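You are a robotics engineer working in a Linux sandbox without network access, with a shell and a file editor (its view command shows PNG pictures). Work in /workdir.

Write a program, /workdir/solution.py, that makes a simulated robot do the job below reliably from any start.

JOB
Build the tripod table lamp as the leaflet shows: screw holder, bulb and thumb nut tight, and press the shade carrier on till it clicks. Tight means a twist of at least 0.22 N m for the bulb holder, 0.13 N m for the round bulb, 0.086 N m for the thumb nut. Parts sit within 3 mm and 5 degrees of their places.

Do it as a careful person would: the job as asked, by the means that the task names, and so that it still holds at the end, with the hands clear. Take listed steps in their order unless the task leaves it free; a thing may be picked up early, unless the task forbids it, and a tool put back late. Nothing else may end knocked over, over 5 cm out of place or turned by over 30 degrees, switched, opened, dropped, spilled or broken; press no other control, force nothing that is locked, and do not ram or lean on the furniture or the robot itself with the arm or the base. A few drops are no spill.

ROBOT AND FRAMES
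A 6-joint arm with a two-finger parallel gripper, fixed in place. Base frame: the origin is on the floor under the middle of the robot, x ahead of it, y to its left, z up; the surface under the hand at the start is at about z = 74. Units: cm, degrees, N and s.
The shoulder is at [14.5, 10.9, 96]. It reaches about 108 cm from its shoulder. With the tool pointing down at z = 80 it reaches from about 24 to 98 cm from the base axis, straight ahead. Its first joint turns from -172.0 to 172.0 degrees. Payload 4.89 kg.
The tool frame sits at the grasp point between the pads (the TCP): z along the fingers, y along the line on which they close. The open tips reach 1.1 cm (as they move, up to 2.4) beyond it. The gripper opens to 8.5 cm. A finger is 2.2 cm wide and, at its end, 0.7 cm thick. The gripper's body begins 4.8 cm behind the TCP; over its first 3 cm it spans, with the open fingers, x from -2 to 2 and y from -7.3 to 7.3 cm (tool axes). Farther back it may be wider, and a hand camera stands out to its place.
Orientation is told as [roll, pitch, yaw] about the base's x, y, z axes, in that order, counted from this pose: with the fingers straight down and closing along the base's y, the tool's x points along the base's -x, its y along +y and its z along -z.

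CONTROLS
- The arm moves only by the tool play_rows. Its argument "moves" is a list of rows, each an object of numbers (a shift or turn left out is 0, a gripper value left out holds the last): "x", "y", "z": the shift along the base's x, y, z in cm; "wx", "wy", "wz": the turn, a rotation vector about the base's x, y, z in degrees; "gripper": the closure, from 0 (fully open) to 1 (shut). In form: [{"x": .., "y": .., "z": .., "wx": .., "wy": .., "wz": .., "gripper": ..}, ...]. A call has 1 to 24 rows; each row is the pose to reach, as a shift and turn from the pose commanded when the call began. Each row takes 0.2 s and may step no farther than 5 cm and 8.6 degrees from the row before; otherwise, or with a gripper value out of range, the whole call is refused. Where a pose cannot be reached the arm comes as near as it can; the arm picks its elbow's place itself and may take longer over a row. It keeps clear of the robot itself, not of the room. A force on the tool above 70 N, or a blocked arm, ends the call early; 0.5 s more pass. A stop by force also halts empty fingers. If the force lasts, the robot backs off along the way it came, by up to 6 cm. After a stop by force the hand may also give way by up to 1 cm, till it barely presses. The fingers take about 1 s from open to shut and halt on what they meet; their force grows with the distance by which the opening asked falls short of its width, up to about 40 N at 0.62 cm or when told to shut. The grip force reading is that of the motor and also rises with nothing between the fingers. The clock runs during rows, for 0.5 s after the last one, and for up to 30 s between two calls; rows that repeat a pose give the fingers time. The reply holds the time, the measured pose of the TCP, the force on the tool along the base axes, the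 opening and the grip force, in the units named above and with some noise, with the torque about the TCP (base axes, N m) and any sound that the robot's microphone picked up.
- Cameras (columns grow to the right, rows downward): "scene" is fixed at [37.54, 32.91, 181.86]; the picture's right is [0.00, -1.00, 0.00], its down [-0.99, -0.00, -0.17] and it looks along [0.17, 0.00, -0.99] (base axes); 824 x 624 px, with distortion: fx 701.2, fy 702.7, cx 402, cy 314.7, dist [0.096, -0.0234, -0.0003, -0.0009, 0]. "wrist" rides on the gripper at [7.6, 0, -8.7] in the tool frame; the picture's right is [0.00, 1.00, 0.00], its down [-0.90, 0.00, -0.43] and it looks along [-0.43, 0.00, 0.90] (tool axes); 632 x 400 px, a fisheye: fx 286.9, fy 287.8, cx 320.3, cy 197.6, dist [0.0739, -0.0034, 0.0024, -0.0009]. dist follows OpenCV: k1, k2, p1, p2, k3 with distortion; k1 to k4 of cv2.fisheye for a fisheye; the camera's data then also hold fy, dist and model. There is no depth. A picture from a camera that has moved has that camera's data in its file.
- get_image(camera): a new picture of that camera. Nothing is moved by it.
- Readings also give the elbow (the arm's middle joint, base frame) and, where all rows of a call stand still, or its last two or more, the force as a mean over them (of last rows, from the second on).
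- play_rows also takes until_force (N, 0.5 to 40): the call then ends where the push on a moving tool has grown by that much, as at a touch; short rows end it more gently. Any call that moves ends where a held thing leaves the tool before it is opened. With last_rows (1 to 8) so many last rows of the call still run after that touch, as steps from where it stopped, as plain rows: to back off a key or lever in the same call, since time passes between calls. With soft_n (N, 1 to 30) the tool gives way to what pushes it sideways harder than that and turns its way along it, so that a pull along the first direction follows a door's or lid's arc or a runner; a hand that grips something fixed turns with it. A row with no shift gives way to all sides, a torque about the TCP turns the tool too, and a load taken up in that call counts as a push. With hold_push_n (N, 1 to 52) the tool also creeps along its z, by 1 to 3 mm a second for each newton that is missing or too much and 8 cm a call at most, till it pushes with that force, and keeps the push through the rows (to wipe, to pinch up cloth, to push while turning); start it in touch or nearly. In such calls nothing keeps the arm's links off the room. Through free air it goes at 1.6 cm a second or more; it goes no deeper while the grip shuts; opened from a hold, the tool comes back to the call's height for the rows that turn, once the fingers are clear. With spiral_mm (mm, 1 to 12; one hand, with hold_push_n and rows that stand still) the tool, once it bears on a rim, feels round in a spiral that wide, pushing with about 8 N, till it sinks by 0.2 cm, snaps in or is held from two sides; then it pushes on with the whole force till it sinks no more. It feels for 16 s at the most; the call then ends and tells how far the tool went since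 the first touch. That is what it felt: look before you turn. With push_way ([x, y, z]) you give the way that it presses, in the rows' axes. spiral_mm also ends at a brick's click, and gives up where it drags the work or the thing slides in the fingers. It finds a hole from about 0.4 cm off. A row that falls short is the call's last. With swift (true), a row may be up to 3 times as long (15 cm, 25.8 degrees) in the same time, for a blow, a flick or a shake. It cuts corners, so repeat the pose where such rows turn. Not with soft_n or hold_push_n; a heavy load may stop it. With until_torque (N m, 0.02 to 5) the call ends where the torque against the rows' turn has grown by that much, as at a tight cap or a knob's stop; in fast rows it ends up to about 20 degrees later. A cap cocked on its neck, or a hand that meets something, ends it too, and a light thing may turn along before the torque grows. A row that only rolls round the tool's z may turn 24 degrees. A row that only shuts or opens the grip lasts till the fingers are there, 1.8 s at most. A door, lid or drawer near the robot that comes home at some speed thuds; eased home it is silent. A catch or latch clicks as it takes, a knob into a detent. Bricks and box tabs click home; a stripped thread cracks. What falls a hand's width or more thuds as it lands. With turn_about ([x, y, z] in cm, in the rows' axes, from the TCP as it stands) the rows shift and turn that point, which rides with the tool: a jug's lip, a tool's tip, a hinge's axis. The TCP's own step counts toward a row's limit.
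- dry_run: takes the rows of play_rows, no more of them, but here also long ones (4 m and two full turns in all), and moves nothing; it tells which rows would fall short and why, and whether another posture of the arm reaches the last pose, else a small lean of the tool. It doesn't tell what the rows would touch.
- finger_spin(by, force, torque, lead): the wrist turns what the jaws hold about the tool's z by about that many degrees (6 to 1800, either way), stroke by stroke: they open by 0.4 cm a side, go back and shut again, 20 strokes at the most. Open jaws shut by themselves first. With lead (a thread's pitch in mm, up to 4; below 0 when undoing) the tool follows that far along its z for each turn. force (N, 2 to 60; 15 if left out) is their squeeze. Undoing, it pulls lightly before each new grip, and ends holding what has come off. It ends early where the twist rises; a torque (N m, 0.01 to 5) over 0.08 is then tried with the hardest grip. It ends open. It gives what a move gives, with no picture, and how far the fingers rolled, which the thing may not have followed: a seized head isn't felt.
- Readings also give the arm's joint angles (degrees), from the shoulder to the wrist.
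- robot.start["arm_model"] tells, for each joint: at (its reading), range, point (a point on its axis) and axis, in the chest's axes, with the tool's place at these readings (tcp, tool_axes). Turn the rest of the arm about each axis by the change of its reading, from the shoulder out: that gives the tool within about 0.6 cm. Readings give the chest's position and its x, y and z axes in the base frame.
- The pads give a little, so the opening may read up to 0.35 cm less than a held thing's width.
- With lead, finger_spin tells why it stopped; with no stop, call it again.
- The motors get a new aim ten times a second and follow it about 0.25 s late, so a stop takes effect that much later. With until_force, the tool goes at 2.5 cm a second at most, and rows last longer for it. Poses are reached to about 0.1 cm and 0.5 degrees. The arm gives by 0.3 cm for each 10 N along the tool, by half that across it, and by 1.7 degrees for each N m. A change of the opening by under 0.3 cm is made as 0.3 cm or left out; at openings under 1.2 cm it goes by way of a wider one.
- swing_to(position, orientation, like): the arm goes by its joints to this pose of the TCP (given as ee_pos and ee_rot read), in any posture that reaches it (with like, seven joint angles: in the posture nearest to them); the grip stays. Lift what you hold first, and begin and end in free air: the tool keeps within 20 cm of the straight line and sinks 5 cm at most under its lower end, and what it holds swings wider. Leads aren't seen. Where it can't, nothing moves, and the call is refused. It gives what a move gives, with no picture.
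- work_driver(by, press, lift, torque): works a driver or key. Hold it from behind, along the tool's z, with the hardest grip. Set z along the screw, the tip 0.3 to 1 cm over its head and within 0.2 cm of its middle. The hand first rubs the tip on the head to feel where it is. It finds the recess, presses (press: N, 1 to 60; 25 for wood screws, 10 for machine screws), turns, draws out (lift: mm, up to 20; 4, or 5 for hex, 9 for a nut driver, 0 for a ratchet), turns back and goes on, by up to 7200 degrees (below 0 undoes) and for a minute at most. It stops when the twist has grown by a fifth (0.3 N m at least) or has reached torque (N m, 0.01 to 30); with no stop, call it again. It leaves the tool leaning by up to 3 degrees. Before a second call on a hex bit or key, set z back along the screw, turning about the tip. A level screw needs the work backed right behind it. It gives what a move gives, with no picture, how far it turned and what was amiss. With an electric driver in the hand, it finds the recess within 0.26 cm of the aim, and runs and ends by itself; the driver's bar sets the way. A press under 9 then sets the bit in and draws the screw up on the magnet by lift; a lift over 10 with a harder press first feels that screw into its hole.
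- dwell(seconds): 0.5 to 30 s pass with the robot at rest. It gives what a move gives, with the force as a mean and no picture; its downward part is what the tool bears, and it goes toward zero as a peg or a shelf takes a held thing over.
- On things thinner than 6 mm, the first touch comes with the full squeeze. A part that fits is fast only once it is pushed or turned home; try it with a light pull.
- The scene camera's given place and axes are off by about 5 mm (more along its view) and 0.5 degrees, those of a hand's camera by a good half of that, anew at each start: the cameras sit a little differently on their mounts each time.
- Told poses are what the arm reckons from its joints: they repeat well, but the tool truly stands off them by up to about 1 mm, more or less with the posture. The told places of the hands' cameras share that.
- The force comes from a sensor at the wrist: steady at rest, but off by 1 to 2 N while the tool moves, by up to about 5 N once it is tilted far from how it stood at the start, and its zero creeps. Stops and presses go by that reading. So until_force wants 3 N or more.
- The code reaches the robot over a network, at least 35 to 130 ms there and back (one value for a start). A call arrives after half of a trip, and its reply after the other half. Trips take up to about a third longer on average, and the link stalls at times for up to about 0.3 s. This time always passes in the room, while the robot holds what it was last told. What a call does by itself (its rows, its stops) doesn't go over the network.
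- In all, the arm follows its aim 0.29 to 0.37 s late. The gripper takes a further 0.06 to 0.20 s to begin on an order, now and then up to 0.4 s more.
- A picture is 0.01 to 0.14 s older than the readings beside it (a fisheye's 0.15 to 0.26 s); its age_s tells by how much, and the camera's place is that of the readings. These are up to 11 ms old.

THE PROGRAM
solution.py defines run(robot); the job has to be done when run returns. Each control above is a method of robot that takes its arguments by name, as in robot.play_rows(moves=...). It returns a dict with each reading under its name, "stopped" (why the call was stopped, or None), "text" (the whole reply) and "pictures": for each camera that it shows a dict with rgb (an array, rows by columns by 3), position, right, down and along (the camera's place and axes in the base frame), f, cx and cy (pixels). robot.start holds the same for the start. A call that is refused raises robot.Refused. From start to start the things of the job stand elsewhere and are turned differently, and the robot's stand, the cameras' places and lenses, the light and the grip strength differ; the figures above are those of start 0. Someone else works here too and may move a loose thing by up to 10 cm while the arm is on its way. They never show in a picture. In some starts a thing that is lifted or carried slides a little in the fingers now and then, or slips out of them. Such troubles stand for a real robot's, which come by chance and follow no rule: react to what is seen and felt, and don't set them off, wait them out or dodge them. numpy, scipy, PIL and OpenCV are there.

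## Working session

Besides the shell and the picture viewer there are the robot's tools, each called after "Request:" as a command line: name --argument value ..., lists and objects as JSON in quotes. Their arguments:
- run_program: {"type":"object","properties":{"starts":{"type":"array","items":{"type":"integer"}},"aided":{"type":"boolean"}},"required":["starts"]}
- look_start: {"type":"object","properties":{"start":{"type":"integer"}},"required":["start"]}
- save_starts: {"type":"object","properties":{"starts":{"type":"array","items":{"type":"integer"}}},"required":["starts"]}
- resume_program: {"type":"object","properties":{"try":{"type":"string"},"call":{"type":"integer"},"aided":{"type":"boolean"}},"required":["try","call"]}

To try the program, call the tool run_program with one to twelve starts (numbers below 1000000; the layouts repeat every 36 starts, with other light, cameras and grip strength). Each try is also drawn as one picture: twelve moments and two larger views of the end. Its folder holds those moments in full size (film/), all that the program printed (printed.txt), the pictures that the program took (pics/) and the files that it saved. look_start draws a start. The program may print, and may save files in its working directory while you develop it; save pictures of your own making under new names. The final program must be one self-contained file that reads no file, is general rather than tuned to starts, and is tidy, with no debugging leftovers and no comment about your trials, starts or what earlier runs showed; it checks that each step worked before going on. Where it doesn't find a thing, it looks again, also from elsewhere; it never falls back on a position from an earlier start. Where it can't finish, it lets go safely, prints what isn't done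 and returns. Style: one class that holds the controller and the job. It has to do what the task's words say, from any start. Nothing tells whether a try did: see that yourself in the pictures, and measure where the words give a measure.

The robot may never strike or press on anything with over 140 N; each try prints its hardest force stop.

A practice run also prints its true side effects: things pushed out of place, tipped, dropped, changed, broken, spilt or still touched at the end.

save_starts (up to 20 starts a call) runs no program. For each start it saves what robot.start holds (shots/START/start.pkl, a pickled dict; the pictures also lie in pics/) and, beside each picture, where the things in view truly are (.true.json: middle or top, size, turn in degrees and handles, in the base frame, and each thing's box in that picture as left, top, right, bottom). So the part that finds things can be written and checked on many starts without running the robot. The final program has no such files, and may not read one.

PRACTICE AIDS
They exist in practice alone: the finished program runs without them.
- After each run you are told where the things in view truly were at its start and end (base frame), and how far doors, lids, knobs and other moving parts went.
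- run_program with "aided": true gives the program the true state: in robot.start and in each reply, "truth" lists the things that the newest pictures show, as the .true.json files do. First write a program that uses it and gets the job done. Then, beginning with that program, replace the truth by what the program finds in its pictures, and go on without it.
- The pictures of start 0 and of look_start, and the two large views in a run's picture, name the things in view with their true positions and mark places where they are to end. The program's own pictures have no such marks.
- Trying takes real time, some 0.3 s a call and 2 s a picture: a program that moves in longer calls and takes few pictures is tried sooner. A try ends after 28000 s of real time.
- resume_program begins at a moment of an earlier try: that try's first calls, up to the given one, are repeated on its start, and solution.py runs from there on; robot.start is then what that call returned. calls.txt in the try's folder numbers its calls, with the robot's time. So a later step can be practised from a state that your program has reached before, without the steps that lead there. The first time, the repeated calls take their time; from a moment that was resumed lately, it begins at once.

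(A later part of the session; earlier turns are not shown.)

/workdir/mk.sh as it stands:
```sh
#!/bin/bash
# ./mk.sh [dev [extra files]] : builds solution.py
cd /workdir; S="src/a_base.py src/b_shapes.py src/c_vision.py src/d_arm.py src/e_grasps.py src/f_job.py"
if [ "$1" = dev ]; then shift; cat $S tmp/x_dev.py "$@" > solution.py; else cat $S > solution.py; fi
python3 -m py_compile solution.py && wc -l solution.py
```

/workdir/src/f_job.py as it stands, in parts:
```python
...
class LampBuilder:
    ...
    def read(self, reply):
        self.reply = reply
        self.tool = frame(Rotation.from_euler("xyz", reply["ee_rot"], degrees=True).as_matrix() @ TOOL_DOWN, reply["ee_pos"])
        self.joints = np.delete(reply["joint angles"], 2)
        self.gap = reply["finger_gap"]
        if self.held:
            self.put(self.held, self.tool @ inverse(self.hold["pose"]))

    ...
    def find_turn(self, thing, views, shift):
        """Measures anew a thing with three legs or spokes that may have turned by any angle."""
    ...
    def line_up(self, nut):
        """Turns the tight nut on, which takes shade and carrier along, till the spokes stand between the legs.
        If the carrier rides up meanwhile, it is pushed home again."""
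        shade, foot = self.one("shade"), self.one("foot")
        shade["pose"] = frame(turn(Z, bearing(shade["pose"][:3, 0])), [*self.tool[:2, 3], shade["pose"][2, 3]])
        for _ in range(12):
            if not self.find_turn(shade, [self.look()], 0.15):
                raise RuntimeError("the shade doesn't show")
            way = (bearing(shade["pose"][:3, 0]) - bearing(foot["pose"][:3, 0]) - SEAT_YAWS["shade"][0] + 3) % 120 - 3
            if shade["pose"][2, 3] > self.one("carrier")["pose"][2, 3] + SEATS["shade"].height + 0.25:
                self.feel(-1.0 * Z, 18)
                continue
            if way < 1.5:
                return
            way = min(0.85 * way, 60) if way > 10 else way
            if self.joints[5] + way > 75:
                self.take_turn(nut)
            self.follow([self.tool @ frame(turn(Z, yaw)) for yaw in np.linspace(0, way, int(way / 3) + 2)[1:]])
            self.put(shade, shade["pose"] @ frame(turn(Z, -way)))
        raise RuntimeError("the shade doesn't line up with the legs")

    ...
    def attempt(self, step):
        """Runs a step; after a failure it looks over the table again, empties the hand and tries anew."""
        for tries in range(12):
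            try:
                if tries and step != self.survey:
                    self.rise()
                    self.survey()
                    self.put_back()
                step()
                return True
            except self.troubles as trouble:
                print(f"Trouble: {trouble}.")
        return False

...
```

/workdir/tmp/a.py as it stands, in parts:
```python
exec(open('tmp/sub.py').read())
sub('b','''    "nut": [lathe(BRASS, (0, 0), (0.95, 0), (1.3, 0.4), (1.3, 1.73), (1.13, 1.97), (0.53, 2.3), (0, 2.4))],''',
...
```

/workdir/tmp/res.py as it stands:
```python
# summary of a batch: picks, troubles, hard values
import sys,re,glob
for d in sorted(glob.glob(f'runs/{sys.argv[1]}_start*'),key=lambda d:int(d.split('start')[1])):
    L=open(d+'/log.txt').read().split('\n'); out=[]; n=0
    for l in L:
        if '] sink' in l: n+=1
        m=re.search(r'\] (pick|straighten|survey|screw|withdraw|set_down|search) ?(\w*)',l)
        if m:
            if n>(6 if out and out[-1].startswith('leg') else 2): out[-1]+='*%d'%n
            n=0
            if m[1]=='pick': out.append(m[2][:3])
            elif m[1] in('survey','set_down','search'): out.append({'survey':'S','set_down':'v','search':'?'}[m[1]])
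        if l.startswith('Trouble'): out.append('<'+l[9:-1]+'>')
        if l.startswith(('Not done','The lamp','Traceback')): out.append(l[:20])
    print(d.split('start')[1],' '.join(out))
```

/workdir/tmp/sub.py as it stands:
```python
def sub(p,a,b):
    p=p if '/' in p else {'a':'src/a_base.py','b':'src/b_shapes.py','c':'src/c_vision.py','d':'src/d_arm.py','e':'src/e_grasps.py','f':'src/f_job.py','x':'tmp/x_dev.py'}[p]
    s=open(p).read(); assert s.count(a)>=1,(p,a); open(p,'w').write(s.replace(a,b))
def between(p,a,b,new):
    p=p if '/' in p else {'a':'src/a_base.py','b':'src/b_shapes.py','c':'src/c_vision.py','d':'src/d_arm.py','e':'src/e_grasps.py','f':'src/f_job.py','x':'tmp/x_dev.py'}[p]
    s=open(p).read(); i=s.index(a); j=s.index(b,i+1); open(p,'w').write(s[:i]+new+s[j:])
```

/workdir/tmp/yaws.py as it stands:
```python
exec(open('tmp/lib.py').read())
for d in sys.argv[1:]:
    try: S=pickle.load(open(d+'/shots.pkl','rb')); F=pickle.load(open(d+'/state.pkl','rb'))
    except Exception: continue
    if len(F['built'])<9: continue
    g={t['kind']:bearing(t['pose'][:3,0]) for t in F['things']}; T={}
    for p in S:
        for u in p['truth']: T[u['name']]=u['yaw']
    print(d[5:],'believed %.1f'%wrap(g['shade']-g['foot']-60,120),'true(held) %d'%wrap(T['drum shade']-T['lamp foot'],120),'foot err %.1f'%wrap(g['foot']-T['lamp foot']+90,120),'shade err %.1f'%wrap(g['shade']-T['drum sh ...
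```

Request:
run_program --starts '[105,106,107,108,109,110,111,112]' --aided true

```text
start 105: the program ran to its end; ended at 2369 s after 1085 calls; force stops 0; side effects: none; picture: runs/065_start105/film.png
truly, at the start (base frame, cm): lamp foot middle [32.1, 78.1, 82.1], turned -46.0 degrees; lamp leg middle [52.6, 71.6, 74.7], turned -48.0 degrees; lamp leg middle [58.0, 65.5, 74.7], turned -48.0 degrees; lamp leg middle [62.2, 56.5, 74.7], turned -53.0 degrees; lamp hub middle [38.9, 53.8, 75.0], turned -167.0 degrees; drum shade middle [12.1, 85.9, 79.3], turned 131.0 degrees; bulb holder middle [25.8, 58.1, 75.8], turned -57.0 degrees; round bulb middle [47.2, 60.4, 75.5], turned 55.0 degrees; shade carrier middle [37.5, 90.7, 75.8], turned -140.0 degrees; thumb nut middle [20.5, 67.2, 75.2], turned -16.0 degrees
truly, at the end (base frame, cm): lamp foot middle [42.1, 38.1, 82.1], turned -96.0 degrees; lamp leg middle [38.7, 38.4, 81.6], turned -4.0 degrees; lamp leg middle [44.1, 40.8, 81.6], turned -126.0 degrees; lamp leg middle [43.4, 35.0, 81.6], turned 114.0 degrees; lamp hub middle [42.1, 38.0, 88.0], turned -145.0 degrees; drum shade middle [42.0, 38.1, 95.2], turned -94.0 degrees; bulb holder middle [42.1, 38.1, 90.8], turned -132.0 degrees; round bulb middle [42.1, 38.1, 94.4], turned 125.0 degrees; shade carrier middle [42.1, 38.1, 95.4], turned 87.0 degrees; thumb nut middle [42.1, 38.1, 101.7], turned 152.0 degrees; block letter middle [56.9, 39.2, 77.4], turned -45.0 degrees; bulb stand middle [53.3, 46.9, 75.0], turned -45.0 degrees; block letter middle [62.6, 33.6, 77.4], turned -45.0 degrees; block letter middle [63.3, 45.6, 77.4], turned -45.0 degrees
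Trouble: the leg slipped out of the fingers.
Trouble: the hub isn't where it was.
Trouble: the hub slipped out of the fingers.
The lamp is built.
real 1147 s cpu 170 s mem 351 MB

start 106: the program ran to its end; ended at 2042 s after 937 calls; force stops 0; side effects: none; picture: runs/065_start106/film.png
truly, at the start (base frame, cm): lamp foot middle [31.4, 67.8, 82.1], turned -153.0 degrees; lamp leg middle [44.7, 59.5, 74.7], turned -54.0 degrees; lamp leg middle [51.8, 55.0, 74.7], turned -46.0 degrees; lamp leg middle [60.0, 51.9, 74.7], turned -50.0 degrees; lamp hub middle [35.8, 35.4, 75.0], turned -39.0 degrees; drum shade middle [16.6, 83.8, 79.3], turned 136.0 degrees; bulb holder middle [31.6, 46.4, 75.8], turned 108.0 degrees; round bulb middle [45.0, 33.9, 77.8], turned -57.0 degrees; shade carrier middle [10.5, 62.0, 75.8], turned 37.0 degrees; thumb nut middle [24.1, 55.2, 75.2], turned -179.0 degrees; bulb stand middle [45.0, 33.9, 75.0], turned -57.0 degrees
truly, at the end (base frame, cm): lamp foot middle [31.2, 68.1, 82.1], turned 151.0 degrees; lamp leg middle [27.8, 68.1, 81.6], turned 1.0 degrees; lamp leg middle [32.9, 65.1, 81.6], turned 123.0 degrees; lamp hub middle [31.3, 68.2, 88.0], turned -22.0 degrees; drum shade middle [31.3, 68.1, 95.3], turned 29.0 degrees; bulb holder middle [31.2, 68.1, 90.8], turned 87.0 degrees; round bulb middle [31.2, 68.1, 94.4], turned -24.0 degrees; shade carrier middle [31.2, 68.1, 95.4], turned 30.0 degrees; thumb nut middle [31.2, 68.1, 101.7], turned 57.0 degrees; bulb stand middle [45.0, 33.9, 75.0], turned -57.0 degrees
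Trouble: the leg isn't between the fingers.
Trouble: the shade doesn't line up with the legs.
The lamp is built.
real 1125 s cpu 157 s mem 338 MB

start 107: the program ran to its end; ended at 1983 s after 901 calls; force stops 0; side effects: none; picture: runs/065_start107/film.png
truly, at the start (base frame, cm): lamp foot middle [35.1, 57.1, 82.1], turned -17.0 degrees; lamp leg middle [53.0, 53.3, 74.7], turned -52.0 degrees; lamp leg middle [55.0, 41.3, 74.7], turned -38.0 degrees; lamp leg middle [69.0, 42.8, 74.7], turned -50.0 degrees; lamp hub middle [46.3, 68.3, 75.0], turned 86.0 degrees; drum shade middle [32.8, 92.3, 79.3], turned 48.0 degrees; bulb holder middle [23.2, 39.9, 75.8], turned 48.0 degrees; round bulb middle [56.3, 21.7, 75.5], turned 115.0 degrees; shade carrier middle [23.4, 74.7, 75.8], turned -82.0 degrees; thumb nut middle [40.9, 74.9, 75.2], turned -150.0 degrees
truly, at the end (base frame, cm): lamp foot middle [24.1, 54.0, 82.1], turned -104.0 degrees; lamp leg middle [26.5, 56.4, 81.6], turned 46.0 degrees; lamp leg middle [25.0, 50.7, 81.6], turned -74.0 degrees; lamp leg middle [20.9, 54.9, 81.6], turned -11.0 degrees; lamp hub middle [24.2, 53.9, 88.0], turned 84.0 degrees; drum shade middle [24.1, 53.9, 95.3], turned -103.0 degrees; bulb holder middle [24.1, 54.0, 90.8], turned 10.0 degrees; round bulb middle [24.1, 54.0, 94.4], turned -139.0 degrees; shade carrier middle [24.1, 54.0, 95.4], turned 16.0 degrees; thumb nut middle [24.1, 54.0, 101.8], turned 61.0 degrees
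Trouble: the shade slipped out of the fingers.
The lamp is built.
real 1067 s cpu 149 s mem 321 MB

start 108: the program ran to its end; ended at 1908 s after 922 calls; force stops 0; side effects: none; picture: runs/065_start108/film.png
truly, at the start (base frame, cm): lamp foot middle [66.3, 32.4, 82.1], turned -66.0 degrees; lamp leg middle [68.3, 17.3, 74.7], turned -88.0 degrees; lamp leg middle [66.9, 6.8, 74.7], turned -90.0 degrees; lamp leg middle [69.1, -4.3, 74.7], turned -98.0 degrees; lamp hub middle [48.6, 31.4, 75.0], turned -42.0 degrees; drum shade middle [77.4, 56.0, 79.3], turned 176.0 degrees; bulb holder middle [41.1, 11.6, 75.8], turned 0.0 degrees; round bulb middle [50.6, 6.4, 75.5], turned 42.0 degrees; shade carrier middle [49.5, 47.7, 75.8], turned 8.0 degrees; thumb nut middle [61.6, 61.4, 75.2], turned 57.0 degrees; bulb stand middle [56.0, -4.5, 75.0], turned -90.0 degrees; block letter middle [53.0, -12.5, 77.4], turned -90.0 degrees; block letter middle [62.0, -12.5, 77.4], turned -90.0 degrees; block letter middle [53.0, -20.5, 77.4], turned -90.0 degrees; block letter middle [62.0, -20.5, 77.4], turned -90.0 degrees; block letter middle [71.0, -20.5, 77.4], turned -90.0 degrees
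truly, at the end (base frame, cm): lamp foot middle [68.2, 24.0, 82.1], turned -127.0 degrees; lamp leg middle [65.5, 26.0, 81.6], turned -37.0 degrees; lamp leg middle [67.7, 20.6, 81.6], turned -97.0 degrees; lamp leg middle [71.3, 25.2, 81.6], turned 25.0 degrees; lamp hub middle [68.1, 24.0, 88.0], turned -44.0 degrees; drum shade middle [68.2, 24.0, 95.3], turned -7.0 degrees; bulb holder middle [68.2, 24.0, 90.8], turned -42.0 degrees; round bulb middle [68.2, 24.0, 94.4], turned -169.0 degrees; shade carrier middle [68.2, 24.0, 95.4], turned -6.0 degrees; thumb nut middle [68.2, 24.0, 101.7], turned -142.0 degrees; bulb stand middle [55.9, -4.4, 75.0], turned -90.0 degrees
Trouble: the hub isn't where it was.
The lamp is built.
real 995 s cpu 114 s mem 299 MB

start 109: the program ran to its end; ended at 2312 s after 1000 calls; force stops 0; side effects: none; picture: runs/065_start109/film.png
truly, at the start (base frame, cm): lamp foot middle [40.2, 73.2, 82.1], turned -100.0 degrees; lamp leg middle [51.8, 62.9, 74.7], turned -44.0 degrees; lamp leg middle [56.9, 57.5, 74.7], turned -47.0 degrees; lamp leg middle [67.0, 55.3, 74.7], turned -48.0 degrees; lamp hub middle [45.6, 49.6, 75.0], turned 106.0 degrees; drum shade middle [22.1, 92.8, 79.3], turned -51.0 degrees; bulb holder middle [21.1, 52.7, 75.8], turned -130.0 degrees; round bulb middle [24.6, 37.0, 75.5], turned 79.0 degrees; shade carrier middle [12.6, 60.0, 75.8], turned -53.0 degrees; thumb nut middle [34.9, 87.0, 75.2], turned -120.0 degrees; block letter middle [56.9, 32.2, 77.4], turned -45.0 degrees; block letter middle [62.6, 26.5, 77.4], turned -45.0 degrees; block letter middle [68.2, 20.9, 77.4], turned -45.0 degrees; block letter middle [63.3, 38.5, 77.4], turned -45.0 degrees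; block letter middle [68.9, 32.9, 77.4], turned -45.0 degrees; bulb stand middle [53.4, 40.0, 75.0], turned -45.0 degrees
truly, at the end (base frame, cm): lamp foot middle [60.2, 54.1, 82.1], turned 144.0 degrees; lamp leg middle [56.8, 54.4, 81.6], turned -5.0 degrees; lamp leg middle [61.6, 51.0, 81.6], turned 114.0 degrees; lamp hub middle [60.3, 54.0, 88.0], turned 115.0 degrees; drum shade middle [60.2, 54.1, 95.3], turned 145.0 degrees; bulb holder middle [60.2, 54.1, 90.8], turned 150.0 degrees; round bulb middle [60.2, 54.1, 94.4], turned 142.0 degrees; shade carrier middle [60.2, 54.0, 95.4], turned 25.0 degrees; thumb nut middle [60.3, 54.0, 101.8], turned 58.0 degrees; block letter middle [56.9, 32.2, 77.4], turned -45.0 degrees; bulb stand middle [53.3, 39.9, 75.0], turned -45.0 degrees; block letter middle [63.3, 38.5, 77.4], turned -45.0 degrees; block letter middle [62.6, 26.5, 77.4], turned -45.0 degrees
Trouble: the leg slipped out of the fingers.
Trouble: the carrier slipped out of the fingers.
Trouble: the carrier doesn't lie as it seemed.
The lamp is built.
real 1120 s cpu 185 s mem 345 MB

start 110: the program ran to its end; ended at 1822 s after 813 calls; force stops 0; side effects: none; picture: runs/065_start110/film.png
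truly, at the start (base frame, cm): lamp foot middle [61.4, 37.3, 82.1], turned 172.0 degrees; lamp leg middle [71.0, 19.5, 74.7], turned -88.0 degrees; lamp leg middle [69.5, 9.4, 74.7], turned -89.0 degrees; lamp leg middle [74.5, 1.5, 74.7], turned -87.0 degrees; lamp hub middle [74.7, 34.8, 75.0], turned -98.0 degrees; drum shade middle [62.8, 59.1, 79.3], turned 168.0 degrees; bulb holder middle [58.7, 18.1, 75.8], turned -105.0 degrees; round bulb middle [46.9, 1.9, 75.5], turned -154.0 degrees; shade carrier middle [46.2, 21.2, 75.8], turned -171.0 degrees; thumb nut middle [43.2, 48.2, 75.2], turned 19.0 degrees; block letter middle [62.0, -23.5, 77.4], turned -90.0 degrees; block letter middle [62.0, -15.5, 77.4], turned -90.0 degrees; block letter middle [53.0, -23.5, 77.4], turned -90.0 degrees; block letter middle [71.0, -23.5, 77.4], turned -90.0 degrees; block letter middle [53.0, -15.5, 77.4], turned -90.0 degrees; block letter middle [71.0, -15.5, 77.4], turned -90.0 degrees
truly, at the end (base frame, cm): lamp foot middle [61.6, 37.2, 82.1], turned 107.0 degrees; lamp leg middle [60.7, 33.9, 81.6], turned 78.0 degrees; lamp leg middle [59.1, 39.5, 81.6], turned -43.0 degrees; lamp hub middle [61.6, 37.2, 88.0], turned -96.0 degrees; drum shade middle [61.5, 37.2, 95.2], turned -12.0 degrees; bulb holder middle [61.6, 37.2, 90.8], turned -141.0 degrees; round bulb middle [61.6, 37.2, 94.4], turned -179.0 degrees; shade carrier middle [61.6, 37.2, 95.4], turned -12.0 degrees; thumb nut middle [61.6, 37.2, 101.7], turned -166.0 degrees
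Trouble: the leg isn't between the fingers.
The lamp is built.
real 964 s cpu 101 s mem 287 MB

start 111: the program ran to its end; ended at 1661 s after 720 calls; force stops 0; side effects: none; picture: runs/065_start111/film.png
truly, at the start (base frame, cm): lamp foot middle [40.9, 62.3, 82.1], turned 130.0 degrees; lamp leg middle [60.3, 63.8, 74.7], turned -43.0 degrees; lamp leg middle [63.5, 56.5, 74.7], turned -44.0 degrees; lamp leg middle [74.7, 52.6, 74.7], turned -39.0 degrees; lamp hub middle [45.7, 44.1, 75.0], turned -76.0 degrees; drum shade middle [29.7, 95.5, 79.3], turned -51.0 degrees; bulb holder middle [55.6, 47.4, 75.8], turned -25.0 degrees; round bulb middle [32.4, 44.6, 75.5], turned -118.0 degrees; shade carrier middle [40.4, 83.9, 75.8], turned -38.0 degrees; thumb nut middle [28.5, 75.9, 75.2], turned 88.0 degrees; block letter middle [64.0, 32.2, 77.4], turned -45.0 degrees; bulb stand middle [60.5, 40.0, 75.0], turned -45.0 degrees; block letter middle [69.7, 26.5, 77.4], turned -45.0 degrees; block letter middle [70.4, 38.5, 77.4], turned -45.0 degrees; block letter middle [75.3, 20.9, 77.4], turned -45.0 degrees; block letter middle [76.0, 32.9, 77.4], turned -45.0 degrees
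truly, at the end (base frame, cm): lamp foot middle [31.9, 44.0, 82.1], turned 30.0 degrees; lamp leg middle [33.6, 41.1, 81.6], turned 121.0 degrees; lamp leg middle [28.5, 44.1, 81.6], turned 0.0 degrees; lamp leg middle [33.6, 46.9, 81.6], turned -120.0 degrees; lamp hub middle [31.9, 44.1, 88.0], turned -64.0 degrees; drum shade middle [31.9, 44.1, 95.2], turned 150.0 degrees; bulb holder middle [31.9, 44.0, 90.8], turned -103.0 degrees; round bulb middle [31.9, 44.0, 94.4], turned 113.0 degrees; shade carrier middle [31.9, 44.0, 95.3], turned -150.0 degrees; thumb nut middle [31.9, 44.0, 101.7], turned -95.0 degrees
The lamp is built.
real 879 s cpu 106 s mem 293 MB

start 112: the program ran to its end; ended at 1994 s after 933 calls; force stops 0; side effects: none; picture: runs/065_start112/film.png
truly, at the start (base frame, cm): lamp foot middle [69.6, 18.1, 82.1], turned 170.0 degrees; lamp leg middle [71.7, 2.5, 74.7], turned -94.0 degrees; lamp leg middle [71.0, -5.0, 74.7], turned -90.0 degrees; lamp leg middle [70.5, -14.1, 74.7], turned -82.0 degrees; lamp hub middle [57.0, 3.1, 75.0], turned 169.0 degrees; drum shade middle [81.1, 43.7, 79.3], turned -87.0 degrees; bulb holder middle [41.3, 21.3, 75.8], turned 67.0 degrees; round bulb middle [52.9, -6.8, 75.5], turned -166.0 degrees; shade carrier middle [51.7, 17.4, 75.8], turned 20.0 degrees; thumb nut middle [45.5, 41.0, 75.2], turned -126.0 degrees; block letter middle [53.0, -22.5, 77.4], turned -90.0 degrees; block letter middle [62.0, -22.5, 77.4], turned -90.0 degrees; bulb stand middle [56.0, -14.5, 75.0], turned -90.0 degrees; block letter middle [53.0, -30.5, 77.4], turned -90.0 degrees; block letter middle [62.0, -30.5, 77.4], turned -90.0 degrees; block letter middle [53.0, -38.5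, 77.4], turned -90.0 degrees
truly, at the end (base frame, cm): lamp foot middle [69.7, 18.2, 82.1], turned 95.0 degrees; lamp leg middle [68.2, 15.2, 81.6], turned -113.0 degrees; lamp leg middle [67.8, 21.0, 81.6], turned 125.0 degrees; lamp hub middle [69.8, 18.2, 88.0], turned -173.0 degrees; drum shade middle [69.7, 18.3, 95.3], turned 95.0 degrees; bulb holder middle [69.7, 18.2, 90.8], turned -1.0 degrees; round bulb middle [69.7, 18.2, 94.4], turned -172.0 degrees; shade carrier middle [69.7, 18.2, 95.4], turned -24.0 degrees; thumb nut middle [69.7, 18.2, 101.8], turned 90.0 degrees
Trouble: a move ended short (out of reach).
Trouble: the nut slipped out of the fingers.
Trouble: the nut slipped out of the fingers.
Trouble: the nut slipped out of the fingers.
The lamp is built.
real 984 s cpu 119 s mem 345 MB
```

```bash
cd /workdir; python3 tmp/res.py 065; python3 tmp/yaws.py runs/065_*; grep -l "hardest press\|leant" runs/065*/log.txt; grep -n "Trouble" -B14 runs/065_start106/log.txt | tail -32 | cut -c1-210; echo; grep -n "Trouble: a move" -B6 runs/065_start112/log.txt | cut -c1-260
```

```text
105 S leg foo leg <the leg slipped out of the fingers> S ? leg leg bul car v foo hub <the hub isn't where it was> S ? hub <the hub slipped out of the fingers> S ? hub hol bul car sha nut The lamp is built.
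106 S leg <the leg isn't between the fingers> S ? leg foo leg foo leg hub hol bul car sha nut <the shade doesn't line up with the legs> S The lamp is built.
107 S leg foo leg foo leg bul v bul foo hub hol bul car sha <the shade slipped out of the fingers> S ? sha nut The lamp is built.
108 S leg leg foo leg bul*3 nut v foo hub <the hub isn't where it was> S ? hub hol bul car sha nut The lamp is built.
109 S leg <the leg slipped out of the fingers> S ? leg leg foo leg bul*3 nut v foo hub hol bul car <the carrier slipped out of the fingers> S ? car v car <the carrier doesn't lie as it seemed> S car sha nut The lamp is built.
110 S leg leg foo leg <the leg isn't between the fingers> S ? leg bul hub hol bul car sha nut The lamp is built.
111 S leg leg foo leg bul foo hub hol bul car*3 sha nut The lamp is built.
112 S leg leg foo leg bul hub hol bul car <a move ended short (out of reach)> S sha nut <the nut slipped out of the fingers> S ? nut <the nut slipped out of the fingers> S ? nut <the nut slipped out of the fingers> S ? nut v nut The lamp is built.
065_start105 believed 0.8 true(held) 2 foot err 0.8 shade err -0.4 carrier 3
065_start106 believed -1.7 true(held) -2 foot err 0.2 shade err 0.5 carrier -1
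065_start107 believed 0.6 true(held) 1 foot err 0.4 shade err 0.1 carrier 0
065_start108 believed 0.4 true(held) 0 foot err -0.1 shade err 0.3 carrier 1
065_start109 believed 0.5 true(held) 1 foot err 0.3 shade err -0.2 carrier 1
065_start110 believed 0.7 true(held) 1 foot err -0.2 shade err -0.5 carrier 0
065_start111 believed 0.6 true(held) 0 foot err -0.1 shade err 0.5 carrier 0
065_start112 believed 0.6 true(held) 0 foot err -0.2 shade err 0.4 carrier 1
8-     leg [44.79 59.56 74.73] err [0.09 0.06 0.03] tilt 90.0/90
9-     leg [60.14 51.95 74.73] err [0.14 0.05 0.03] tilt 90.0/90
10-     leg [51.89 55.02 74.73] err [0.09 0.02 0.03] tilt 90.0/90
11-     hub [35.89 35.43 75.  ] err [0.09 0.03 0.  ] tilt 0.0/0
12-     holder [31.62 46.38 75.79] err [ 0.02 -0.02 -0.02] tilt 0.0/0
13-     stand [44.97 33.89 75.  ] err [-0.03 -0.01  0.  ] tilt 0.0/0
14-     bulb [44.97 33.88 77.75] err [-0.03 -0.02 -0.05] tilt 0.0/0
15-     carrier [10.46 62.08 75.82] err [-0.03  0.07  0.02] tilt 101.1/101
16-     nut [24.06 55.25 75.2 ] err [-0.04  0.05  0.  ] tilt 0.0/0
17-     mount [-0.12 -0.04 -0.02  0.11  0.16 -0.14]
18-[68 140s] fit_leg
19-  [68 140s] insert leg
20-    [68 140s] pick leg [45. 60. 75.] cost 0.15 q [48. 62. 49. 77. 96. -8.]
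21-    [73 174s] refit leg ['21'] OK 0.94 moved [-0.03  0.03  0.    0.   -0.    0.16] err [0.07 0.1  0.03] tilt 90.0/90
22:Trouble: the leg isn't between the fingers.
--
238-      [808 1766s] twist 0.168 q6 -45 F [0.6, -1.6, 7.5]
239-    [808 1766s] line_up nut
240-      [810 1767s] find_turn shade True 0.91 [-0.01  0.02 -0.02  0.    0.   60.55] err [ 0.02  0.06 -0.01] tilt 0.0/0 yaw -0.0
241-      [813 1777s] find_turn shade True 0.92 [-0.01  0.   -0.01  0.    0.   29.64] err [ 0.01  0.06 -0.02] tilt 0.0/0 yaw -0.1
242-      [816 1786s] find_turn shade True 0.92 [ 0.01 -0.02  0.02  0.    0.    4.96] err [-0.08  0.04 -0.01] tilt 0.0/0 yaw -0.0
243-      [819 1794s] find_turn shade True 0.93 [ 0.    0.02 -0.02  0.    0.    2.05] err [-0.07  0.07 -0.03] tilt 0.0/0 yaw -0.2
244-      [822 1801s] find_turn shade True 0.91 [ 0.01 -0.    0.02  0.    0.    2.79] err [-0.06  0.07 -0.01] tilt 0.0/0 yaw -0.0
245-      [825 1808s] find_turn shade True 0.92 [0.01 0.01 0.   0.   0.   2.52] err [-0.05  0.08 -0.01] tilt 0.0/0 yaw -0.3
246-      [828 1815s] find_turn shade True 0.92 [-0.03  0.01  0.01  0.    0.    2.39] err [-0.08  0.09 -0.  ] tilt 0.0/0 yaw 0.6
247-      [831 1822s] find_turn shade True 0.93 [ 0.01 -0.   -0.02  0.    0.    2.26] err [-0.07  0.08 -0.02] tilt 0.0/0 yaw 0.4
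248-      [834 1829s] find_turn shade True 0.93 [ 0.01 -0.01  0.01  0.    0.    2.19] err [-0.06  0.08 -0.01] tilt 0.0/0 yaw 0.4
249-      [837 1836s] find_turn shade True 0.93 [-0.    0.01 -0.    0.    0.    2.11] err [-0.06  0.08 -0.01] tilt 0.0/0 yaw 0.3
250-      [840 1843s] find_turn shade True 0.93 [-0.01 -0.    0.02  0.    0.    2.08] err [-0.07  0.08  0.02] tilt 0.0/0 yaw 0.3
251-      [843 1850s] find_turn shade True 0.92 [-0.01 -0.   -0.03  0.    0.    2.1 ] err [-0.08  0.08 -0.01] tilt 0.0/0 yaw 0.3
252:Trouble: the shade doesn't line up with the legs.

145-    [463 988s] hold carrier 51 0.23 -> 0.88 (381) in tool [-0.09  0.13 -0.87 -0.42 20.65  0.15] err [-0.14  0.1  -0.07] tilt 20.8/20
146-    [470 1000s] refit foot ['52'] OK 0.70 moved [-0.09 -0.02 -0.11  0.    0.    0.  ] err [-0.18  0.13 -0.06] tilt 0.0/0 yaw -1.2
147-    [470 1000s] hold carrier 52 0.84 -> 0.85 (315) in tool [-0.01  0.01 -0.01 -0.37  0.03  0.12] err [-0.11  0.05 -0.11] tilt 0.3/0
148-    [477 1017s] sink 3.40 of 3.95 True z 90.09 calls 3 F [-3.1, -3.0, 3.3]
149-      [479] play_rows {'out of reach, approached as far as the arm can': 'row 5 (row 5: joint 4 at its end (1 is at the shoulder); short by 1.2 cm and 1.0 degrees)'} gap 7.15
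150-  [479 1020s] short, left [-2.17 -0.27 -0.32 -0.   -0.5   0.1 ] q [  4.5  54.2 123.4 272.8  90.4  -0.1] F [-3.0, -2.7, 2.4] T [-0.01, 0.45, 0.39] None
151:Trouble: a move ended short (out of reach).
```

```bash
cd /workdir && sed -n '228,239p;252,300p' runs/065_start106/log.txt | grep -v "^     [a-z]" | cut -c1-200; sed -n '809,846p' runs/065_start106/calls.txt | cut -c1-200 | grep play_rows | head -14
```

```text
      [751 1698s] twist 0.122 q6 19 F [0.3, -1.7, 5.7]
      [756 1703s] twist 0.117 q6 24 F [1.5, -1.9, 4.2]
      [761 1709s] twist 0.117 q6 30 F [0.3, -1.3, 3.6]
      [766 1715s] twist 0.115 q6 34 F [-0.3, -1.3, 3.8]
      [773 1722s] twist 0.133 q6 49 F [0.2, -1.5, 2.8]
      [778 1728s] twist 0.130 q6 54 F [0.3, -1.2, 2.4]
      [783 1734s] twist 0.145 q6 59 F [0.2, -1.0, 2.5]
      [791 1746s] twist 0.006 q6 -60 F [0.1, -1.1, -0.5]
      [798 1755s] twist 0.143 q6 -55 F [0.0, -1.8, 8.7]
      [803 1760s] twist 0.152 q6 -50 F [0.4, -1.9, 7.2]
      [808 1766s] twist 0.168 q6 -45 F [0.6, -1.6, 7.5]
    [808 1766s] line_up nut
Trouble: the shade doesn't line up with the legs.
[847 1861s] survey
  [894 1965s] refit foot ['107', '106', '105', '95', '108'] OK 0.64 moved [ 0.04  0.04 -0.07  0.    0.    0.  ] err [ 0.07  0.07 -0.02] tilt 0.0/0 yaw 0.2
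  [894 1965s] refit stand ['96', '105', '104', '103', '97'] OK 0.92 moved [-0.01 -0.01  0.    0.    0.    0.  ] 
[894 1965s] fit nut
  [898 1975s] refit foot ['109'] OK 0.65 moved [-0.03 -0.07  0.05  0.    0.   -0.  ] err [0.04 0.   0.03] tilt 0.0/0 yaw 0.2
  [903 1983s] screw nut
      [904] finger_spin {'stopped': 'the twist at the wrist rose to the torque asked for', 'strokes': 2} gap 4.08
    [904 1995s] tighten nut
      [913 2008s] twist 0.006 q6 -60 F [0.7, -1.7, -1.0]
      [921 2017s] twist 0.117 q6 -50 F [2.5, 0.4, 6.8]
      [926 2022s] twist 0.152 q6 -46 F [0.6, -1.1, 6.7]
      [931 2028s] twist 0.158 q6 -41 F [0.7, -0.9, 5.8]
    [931 2028s] line_up nut
      [933 2029s] find_turn shade True 0.93 [-0.01  0.09 -0.01  0.    0.   -1.71] err [-0.05  0.04 -0.04] tilt 0.0/0 yaw 0.5
[935 2038s] withdraw
The lamp is built.
real 1125 s cpu 157 s mem 338 MB
811 1776.3 s play_rows
814 1785.2 s play_rows
817 1792.9 s play_rows
820 1800.0 s play_rows
823 1807.1 s play_rows
826 1813.9 s play_rows
829 1820.7 s play_rows
832 1827.7 s play_rows
835 1834.8 s play_rows
838 1841.7 s play_rows
841 1848.8 s play_rows
844 1855.9 s play_rows
845 1857.5 s play_rows
846 1859.8 s play_rows
```

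```bash
cd /workdir && python3 - <<'E'
exec(open('tmp/sub.py').read())
sub('f','''        for _ in range(12):
            if not self.find_turn(shade''','''        for tries in range(12):
            if not self.find_turn(shade''')
sub('f','if way < 1.5:','if way < 1.5 + tries / 8:')
E
./mk.sh dev
```

```text
2275 solution.py
```

Request:
run_program --starts '[113,114,115,116,117,118,119,120]' --aided true

```text
start 113: the program ran to its end; ended at 1674 s after 717 calls; force stops 0; side effects: none; picture: runs/066_start113/film.png
truly, at the start (base frame, cm): lamp foot middle [40.8, 64.5, 82.1], turned 45.0 degrees; lamp leg middle [56.0, 60.4, 74.7], turned -37.0 degrees; lamp leg middle [65.3, 57.4, 74.7], turned -44.0 degrees; lamp leg middle [74.0, 50.4, 74.7], turned -26.0 degrees; lamp hub middle [55.4, 72.7, 75.0], turned 72.0 degrees; drum shade middle [28.5, 88.6, 79.3], turned -139.0 degrees; bulb holder middle [57.8, 47.4, 75.8], turned 29.0 degrees; round bulb middle [48.3, 40.0, 75.5], turned 59.0 degrees; shade carrier middle [16.9, 67.1, 75.8], turned -58.0 degrees; thumb nut middle [44.2, 78.0, 75.2], turned 21.0 degrees
truly, at the end (base frame, cm): lamp foot middle [30.0, 54.1, 82.1], turned 139.0 degrees; lamp leg middle [26.7, 54.8, 81.6], turned -11.0 degrees; lamp leg middle [31.1, 50.9, 81.6], turned 109.0 degrees; lamp leg middle [32.2, 56.6, 81.6], turned -130.0 degrees; lamp hub middle [29.9, 54.0, 88.0], turned 83.0 degrees; drum shade middle [30.1, 54.1, 95.3], turned 140.0 degrees; bulb holder middle [30.0, 54.1, 90.8], turned -24.0 degrees; round bulb middle [30.0, 54.1, 94.4], turned -143.0 degrees; shade carrier middle [30.0, 54.1, 95.4], turned 21.0 degrees; thumb nut middle [30.0, 54.1, 101.7],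 turned -149.0 degrees
The lamp is built.
real 820 s cpu 107 s mem 293 MB

start 114: the program ran to its end; ended at 1575 s after 697 calls; force stops 0; side effects: none; picture: runs/066_start114/film.png
truly, at the start (base frame, cm): lamp foot middle [8.7, 59.2, 82.1], turned 40.0 degrees; lamp leg middle [44.9, 62.6, 74.7], turned -45.0 degrees; lamp leg middle [49.6, 56.3, 74.7], turned -43.0 degrees; lamp leg middle [53.2, 49.5, 74.7], turned -42.0 degrees; lamp hub middle [30.5, 47.7, 75.0], turned 49.0 degrees; drum shade middle [14.3, 92.0, 79.3], turned -149.0 degrees; bulb holder middle [31.6, 58.6, 75.8], turned -63.0 degrees; round bulb middle [27.5, 77.0, 75.5], turned 19.0 degrees; shade carrier middle [20.3, 69.2, 75.8], turned 40.0 degrees; thumb nut middle [-2.7, 77.8, 75.2], turned -85.0 degrees; bulb stand middle [46.3, 40.0, 75.0], turned -45.0 degrees; block letter middle [49.9, 32.2, 77.4], turned -45.0 degrees; block letter middle [56.2, 38.5, 77.4], turned -45.0 degrees; block letter middle [55.5, 26.5, 77.4], turned -45.0 degrees; block letter middle [61.9, 32.9, 77.4], turned -45.0 degrees; block letter middle [61.2, 20.9, 77.4], turned -45.0 degrees
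truly, at the end (base frame, cm): lamp foot middle [14.1, 49.9, 82.1], turned 39.0 degrees; lamp leg middle [10.7, 49.4, 81.6], turned -171.0 degrees; lamp leg middle [15.4, 53.0, 81.6], turned 71.0 degrees; lamp leg middle [16.2, 47.2, 81.6], turned -51.0 degrees; lamp hub middle [14.0, 49.8, 88.0], turned 72.0 degrees; drum shade middle [14.1, 49.9, 95.2], turned 40.0 degrees; bulb holder middle [14.1, 49.9, 90.8], turned -105.0 degrees; round bulb middle [14.1, 49.9, 94.4], turned 60.0 degrees; shade carrier middle [14.1, 49.9, 95.4], turned 99.0 degrees; thumb nut middle [14.1, 49.9, 101.7], turned 103.0 degrees
The lamp is built.
real 779 s cpu 101 s mem 275 MB

start 115: the program ran to its end; ended at 2543 s after 1172 calls; force stops 0; side effects: none; picture: runs/066_start115/film.png
truly, at the start (base frame, cm): lamp foot middle [71.6, 39.1, 82.1], turned 9.0 degrees; lamp leg middle [81.4, 17.5, 74.7], turned -88.0 degrees; lamp leg middle [81.8, 10.0, 74.7], turned -88.0 degrees; lamp leg middle [83.0, -0.7, 74.7], turned -80.0 degrees; lamp hub middle [53.9, 30.1, 75.0], turned -54.0 degrees; drum shade middle [80.0, 58.5, 79.3], turned -90.0 degrees; bulb holder middle [72.2, 25.0, 75.8], turned -4.0 degrees; round bulb middle [46.4, 20.0, 75.5], turned 108.0 degrees; shade carrier middle [57.6, 62.8, 75.8], turned 171.0 degrees; thumb nut middle [66.6, 56.7, 75.2], turned -66.0 degrees
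truly, at the end (base frame, cm): lamp foot middle [40.0, 44.1, 82.1], turned -141.0 degrees; lamp leg middle [43.3, 44.6, 81.6], turned -171.0 degrees; lamp leg middle [38.7, 40.9, 81.6], turned 71.0 degrees; lamp leg middle [37.9, 46.7, 81.6], turned 129.0 degrees; lamp hub middle [40.1, 44.1, 88.0], turned -69.0 degrees; drum shade middle [40.0, 44.1, 95.3], turned 100.0 degrees; bulb holder middle [40.0, 44.1, 90.8], turned -21.0 degrees; round bulb middle [40.0, 44.1, 94.4], turned 122.0 degrees; shade carrier middle [40.0, 44.1, 95.4], turned 161.0 degrees; thumb nut middle [40.0, 44.1, 101.7], turned 128.0 degrees
Trouble: the leg doesn't go on.
Trouble: the nut slipped out of the fingers.
Trouble: the nut slipped out of the fingers.
Trouble: the nut slipped out of the fingers.
The lamp is built.
real 1148 s cpu 152 s mem 367 MB

start 116: the program ran to its end; ended at 2105 s after 973 calls; force stops 0; side effects: none; picture: runs/066_start116/film.png
truly, at the start (base frame, cm): lamp foot middle [35.0, 68.0, 82.1], turned -57.0 degrees; lamp leg middle [47.3, 60.5, 74.7], turned -37.0 degrees; lamp leg middle [52.8, 52.9, 74.7], turned -49.0 degrees; lamp leg middle [63.4, 46.1, 74.7], turned -49.0 degrees; lamp hub middle [26.5, 50.3, 75.0], turned -70.0 degrees; drum shade middle [19.3, 87.9, 79.3], turned -137.0 degrees; bulb holder middle [43.5, 45.9, 75.8], turned -49.0 degrees; round bulb middle [24.0, 37.8, 75.5], turned 99.0 degrees; shade carrier middle [19.2, 60.9, 75.8], turned -112.0 degrees; thumb nut middle [10.9, 66.0, 75.2], turned 35.0 degrees; block letter middle [53.4, 28.6, 77.4], turned -45.0 degrees; block letter middle [59.0, 23.0, 77.4], turned -45.0 degrees; block letter middle [59.8, 35.0, 77.4], turned -45.0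 degrees; bulb stand middle [49.9, 36.4, 75.0], turned -45.0 degrees; block letter middle [64.7, 17.3, 77.4], turned -45.0 degrees; block letter middle [65.4, 29.3, 77.4], turned -45.0 degrees
truly, at the end (base frame, cm): lamp foot middle [32.3, 68.1, 82.1], turned 159.0 degrees; lamp leg middle [28.9, 67.6, 81.6], turned -171.0 degrees; lamp leg middle [34.4, 65.5, 81.6], turned -50.0 degrees; lamp hub middle [32.3, 68.2, 88.0], turned -69.0 degrees; drum shade middle [32.3, 68.2, 95.3], turned 40.0 degrees; bulb holder middle [32.3, 68.1, 90.8], turned -97.0 degrees; round bulb middle [32.3, 68.1, 94.4], turned 149.0 degrees; shade carrier middle [32.2, 68.1, 95.4], turned 41.0 degrees; thumb nut middle [32.2, 68.1, 101.8], turned -156.0 degrees
Trouble: the shade slipped out of the fingers.
Trouble: the shade wasn't found.
The lamp is built.
real 1109 s cpu 250 s mem 350 MB

start 117: the program ran to its end; ended at 1700 s after 734 calls; force stops 0; side effects: none; picture: runs/066_start117/film.png
truly, at the start (base frame, cm): lamp foot middle [37.0, 72.8, 82.1], turned -38.0 degrees; lamp leg middle [56.6, 67.1, 74.7], turned -41.0 degrees; lamp leg middle [60.8, 60.8, 74.7], turned -45.0 degrees; lamp leg middle [71.2, 58.8, 74.7], turned -40.0 degrees; lamp hub middle [41.6, 88.0, 75.0], turned -81.0 degrees; drum shade middle [22.5, 98.9, 79.3], turned 5.0 degrees; bulb holder middle [44.2, 59.1, 75.8], turned 91.0 degrees; round bulb middle [34.3, 39.2, 75.5], turned 178.0 degrees; shade carrier middle [17.0, 64.1, 75.8], turned -134.0 degrees; thumb nut middle [20.0, 78.3, 75.2], turned -18.0 degrees; bulb stand middle [56.9, 43.5, 75.0], turned -45.0 degrees; block letter middle [60.5, 35.7, 77.4], turned -45.0 degrees
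truly, at the end (base frame, cm): lamp foot middle [28.0, 46.0, 82.1], turned -78.0 degrees; lamp leg middle [24.7, 45.3, 81.6], turned 14.0 degrees; lamp leg middle [29.0, 49.2, 81.6], turned -107.0 degrees; lamp leg middle [30.2, 43.5, 81.6], turned 133.0 degrees; lamp hub middle [28.0, 45.9, 88.0], turned -134.0 degrees; drum shade middle [27.9, 46.0, 95.3], turned 164.0 degrees; bulb holder middle [28.0, 46.0, 90.8], turned 51.0 degrees; round bulb middle [28.0, 46.0, 94.4], turned -137.0 degrees; shade carrier middle [28.0, 46.0, 95.4], turned 104.0 degrees; thumb nut middle [28.0, 46.0, 101.8], turned 156.0 degrees
The lamp is built.
real 801 s cpu 102 s mem 292 MB

start 118: the program ran to its end; ended at 1878 s after 929 calls; force stops 0; side effects: none; picture: runs/066_start118/film.png
truly, at the start (base frame, cm): lamp foot middle [17.7, 70.2, 82.1], turned -156.0 degrees; lamp leg middle [53.6, 62.8, 74.7], turned -11.0 degrees; lamp leg middle [56.0, 49.9, 74.7], turned -50.0 degrees; lamp leg middle [67.1, 48.1, 74.7], turned -44.0 degrees; lamp hub middle [45.1, 51.6, 75.0], turned -43.0 degrees; drum shade middle [28.9, 91.7, 79.3], turned 39.0 degrees; bulb holder middle [29.3, 60.2, 75.8], turned 146.0 degrees; round bulb middle [43.6, 34.6, 75.5], turned -154.0 degrees; shade carrier middle [38.3, 39.6, 75.8], turned -27.0 degrees; thumb nut middle [35.8, 79.2, 75.2], turned -76.0 degrees; bulb stand middle [56.9, 36.4, 75.0], turned -45.0 degrees; block letter middle [60.5, 28.6, 77.4], turned -45.0 degrees; block letter middle [66.8, 35.0, 77.4], turned -45.0 degrees
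truly, at the end (base frame, cm): lamp foot middle [15.5, 70.3, 82.1], turned 56.0 degrees; lamp leg middle [15.7, 73.6, 81.6], turned 86.0 degrees; lamp leg middle [18.2, 68.3, 81.6], turned -32.0 degrees; lamp leg middle [12.4, 68.8, 81.6], turned -154.0 degrees; lamp hub middle [15.5, 70.4, 88.0], turned -2.0 degrees; drum shade middle [15.4, 70.3, 95.3], turned -63.0 degrees; bulb holder middle [15.5, 70.3, 90.8], turned 108.0 degrees; round bulb middle [15.5, 70.3, 94.4], turned 81.0 degrees; shade carrier middle [15.5, 70.2, 95.4], turned 58.0 degrees; thumb nut middle [15.5, 70.2, 101.8], turned 117.0 degrees
Trouble: the leg isn't between the fingers.
The lamp is built.
real 931 s cpu 115 s mem 294 MB

start 119: the program ran to its end; ended at 4008 s after 1799 calls; force stops 1, the hardest at 79 N; side effects: none; picture: runs/066_start119/film.png
truly, at the start (base frame, cm): lamp foot middle [42.0, 75.7, 82.1], turned -15.0 degrees; lamp leg middle [55.1, 66.6, 74.7], turned -45.0 degrees; lamp leg middle [61.2, 62.1, 74.7], turned -43.0 degrees; lamp leg middle [65.8, 53.7, 74.7], turned -36.0 degrees; lamp hub middle [45.9, 41.0, 75.0], turned -35.0 degrees; drum shade middle [20.9, 98.2, 79.3], turned -122.0 degrees; bulb holder middle [47.4, 57.5, 75.8], turned -22.0 degrees; round bulb middle [73.7, 48.0, 75.5], turned 13.0 degrees; shade carrier middle [16.8, 68.5, 75.8], turned -178.0 degrees; thumb nut middle [21.6, 57.9, 75.2], turned -39.0 degrees
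truly, at the end (base frame, cm): lamp foot middle [35.0, 71.5, 82.1], turned -88.0 degrees; lamp leg middle [36.8, 68.6, 81.6], turned 122.0 degrees; lamp leg middle [36.6, 74.4, 81.6], turned -118.0 degrees; lamp leg middle [31.6, 71.4, 81.6], turned 2.0 degrees; lamp hub middle [35.1, 71.5, 88.0], turned -17.0 degrees; drum shade middle [23.0, 40.5, 82.9], turned 12.0 degrees; bulb holder middle [35.0, 71.5, 90.8], turned -41.0 degrees; round bulb middle [35.0, 71.5, 94.4], turned 121.0 degrees; shade carrier middle [33.1, 69.1, 97.2], turned 159.0 degrees; thumb nut middle [54.1, 49.1, 75.2], turned -130.0 degrees; block letter middle [60.5, 35.7, 77.4], turned -45.0 degrees; bulb stand middle [57.0, 43.5, 75.0], turned -45.0 degrees; block letter middle [66.1, 30.1, 77.4], turned -45.0 degrees; block letter middle [67.8, 39.9, 77.4], turned -48.0 degrees
Trouble: the leg slipped out of the fingers.
Trouble: a move ended short (stopped in row 10: the force on the tool passed its limit at 79 N (the readings are from after the stop); the commanded pose is now the measured one).
Trouble: the nut didn't stay where it was put.
Trouble: the nut doesn't lie as it seemed.
Trouble: the nut doesn't lie as it seemed.
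Trouble: no free way for the arm.
Trouble: the nut slipped out of the fingers.
Trouble: the nut doesn't go on.
Trouble: the nut slipped out of the fingers.
Trouble: the nut doesn't go on.
Trouble: the nut doesn't go on.
Trouble: the nut slipped out of the fingers.
Trouble: the nut doesn't go on.
Not done: nut.
real 1703 s cpu 329 s mem 620 MB

start 120: the program ran to its end; ended at 1948 s after 825 calls; force stops 0; side effects: none; picture: runs/066_start120/film.png
truly, at the start (base frame, cm): lamp foot middle [47.9, 68.3, 82.1], turned -59.0 degrees; lamp leg middle [60.0, 56.9, 74.7], turned -49.0 degrees; lamp leg middle [68.1, 53.0, 74.7], turned -46.0 degrees; lamp leg middle [72.0, 46.2, 74.7], turned -39.0 degrees; lamp hub middle [41.7, 48.4, 75.0], turned 103.0 degrees; drum shade middle [33.8, 84.8, 79.3], turned 133.0 degrees; bulb holder middle [41.4, 33.4, 75.8], turned 175.0 degrees; round bulb middle [84.6, 52.4, 75.5], turned 1.0 degrees; shade carrier middle [32.2, 52.1, 75.8], turned -34.0 degrees; thumb nut middle [11.1, 66.3, 75.2], turned 132.0 degrees
truly, at the end (base frame, cm): lamp foot middle [48.1, 64.1, 82.1], turned 146.0 degrees; lamp leg middle [44.7, 64.3, 81.6], turned 177.0 degrees; lamp leg middle [49.5, 61.0, 81.6], turned 116.0 degrees; lamp hub middle [48.1, 64.0, 88.0], turned 113.0 degrees; drum shade middle [48.0, 64.0, 95.3], turned 26.0 degrees; bulb holder middle [48.1, 64.1, 90.8], turned 141.0 degrees; round bulb middle [48.1, 64.1, 94.4], turned -133.0 degrees; shade carrier middle [48.1, 64.1, 95.4], turned 86.0 degrees; thumb nut middle [48.1, 64.1, 101.8], turned -52.0 degrees
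Trouble: the leg isn't where it was.
The lamp is built.
real 918 s cpu 140 s mem 289 MB
```

```bash
cd /workdir; python3 tmp/res.py 066; grep -l "hardest press\|leant" runs/066*/log.txt; grep -n "Trouble: a move" -B22 runs/066_start119/log.txt | cut -c1-330
```

```text
113 S leg leg foo leg bul foo hub hol bul car sha nut The lamp is built.
114 S leg leg foo leg bul foo hub hol bul car sha nut The lamp is built.
115 S leg*14 v <the leg doesn't go on> S ? leg foo leg foo leg bul car v foo hub hol bul car sha nut <the nut slipped out of the fingers> S ? nut <the nut slipped out of the fingers> S ? nut v nut v <the nut slipped out of the fingers> S ? nut v nut*3 The lamp is built.
116 S leg foo leg foo leg*12 bul hub hol bul car sha <the shade slipped out of the fingers> S ? <the shade wasn't found> S ? sha nut The lamp is built.
117 S leg foo leg foo leg bul*3 foo hub hol bul car sha nut The lamp is built.
118 S leg foo leg <the leg isn't between the fingers> S ? leg foo leg bul*3 foo hub hol bul car sha nut*3 The lamp is built.
119 S leg <the leg slipped out of the fingers> S ? foo leg foo leg foo foo leg bul v bul foo hub hol bul car sha nut*28 v <a move ended short (stopped in row 10: the force on the tool passed its limit at 79 N (the readings are from after the stop); the commanded pose is now the measured one)> S v <the nut didn't stay where it was put> S ? nut <the nut doesn't lie as it seemed> S nut <the nut doesn't lie as it seemed> S nut v nut v <no free way for the arm> S <the nut slipped out of the fingers> S ? nut v <the nut doesn't go on> S ? nut v <the nut slipped out of the fingers> S ? nut v nut v nut v <the nut doesn't go on> S ? nut v <the nut doesn't go on> S ? nut <the nut slipped out of the fingers> S ? nut v nut v nut v <the nut doesn't go on> Not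 done: nut.
120 S leg <the leg isn't where it was> S ? leg v leg foo leg leg v foo leg bul foo hub hol bul car sha nut The lamp is built.
256-    [804 1762s] sink 0.17 of 1.71 True z 101.96 calls 2 F [0.6, 0.3, 1.4]
257-    [810 1770s] sink 0.18 of 1.74 True z 101.98 calls 2 F [-0.6, 0.0, 1.8]
258-    [816 1779s] sink 0.22 of 1.73 True z 101.93 calls 2 F [0.1, -0.4, 1.1]
259-    [822 1787s] sink 0.15 of 1.70 True z 101.97 calls 2 F [-0.5, 0.4, 1.7]
260-    [828 1795s] sink 0.19 of 1.69 True z 101.92 calls 2 F [0.3, -0.4, 0.8]
261-    [834 1804s] sink 0.18 of 1.70 True z 101.94 calls 2 F [-0.2, 0.7, 1.0]
262-    [840 1812s] sink 0.17 of 1.68 True z 101.93 calls 2 F [-0.7, 0.6, 1.3]
263-    [846 1820s] sink 0.15 of 1.63 True z 101.90 calls 2 F [0.3, 1.2, 1.8]
264-    [852 1829s] sink 0.20 of 1.65 True z 101.87 calls 2 F [0.2, 0.3, 0.9]
265-    [858 1837s] sink 0.15 of 1.60 True z 101.87 calls 2 F [0.8, 0.5, 1.0]
266-    [864 1845s] sink 0.16 of 1.60 True z 101.86 calls 2 F [0.0, 0.4, 1.2]
267-    [870 1854s] sink 0.18 of 1.63 True z 101.87 calls 2 F [0.6, 0.3, 1.7]
268-    [876 1862s] sink 0.16 of 1.81 True z 102.07 calls 2 F [0.4, -0.1, 0.9]
269-    [884 1874s] sink 0.27 of 1.88 True z 102.03 calls 4 F [0.0, 0.3, 1.4]
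270-    [890 1882s] sink 0.18 of 1.85 True z 102.09 calls 2 F [1.3, 0.7, 1.5]
271-    [895 1890s] sink 0.21 of 1.92 True z 102.13 calls 2 F [0.4, 0.6, 1.7]
272-    [901 1898s] sink 0.26 of 1.96 True z 102.12 calls 2 F [0.5, -0.7, 1.6]
273-    [906 1905s] sink 0.24 of 1.96 True z 102.14 calls 2 F [-0.5, 1.0, 1.8]
274-    [912 1914s] sink 0.24 of 1.95 True z 102.13 calls 2 F [0.9, -0.7, 1.3]
275-    [914 1917s] set_down
276-      [915] play_rows {'stopped': 'stopped in row 10: the force on the tool passed its limit at 79 N (the readings are from after the stop); the commanded pose is now the measured one', 'stops so far': '1, the hardest at 79 N'} gap 2.44
277-      [915 1920s] short, left [ -0.37  -1.06 -17.25  -1.3    0.38   0.49] q [ 61.9  18.   93.1 111.2  89.7   2.3] F [0.4, -1.1, 7.1] T [-0.34, 0.23, -0.1] stopped in row 10: the force on the tool passed its limit at 79 N (the readings are from after the stop); the commanded pose is now the measured one
278:Trouble: a move ended short (stopped in row 10: the force on the tool passed its limit at 79 N (the readings are from after the stop); the commanded pose is now the measured one).
```

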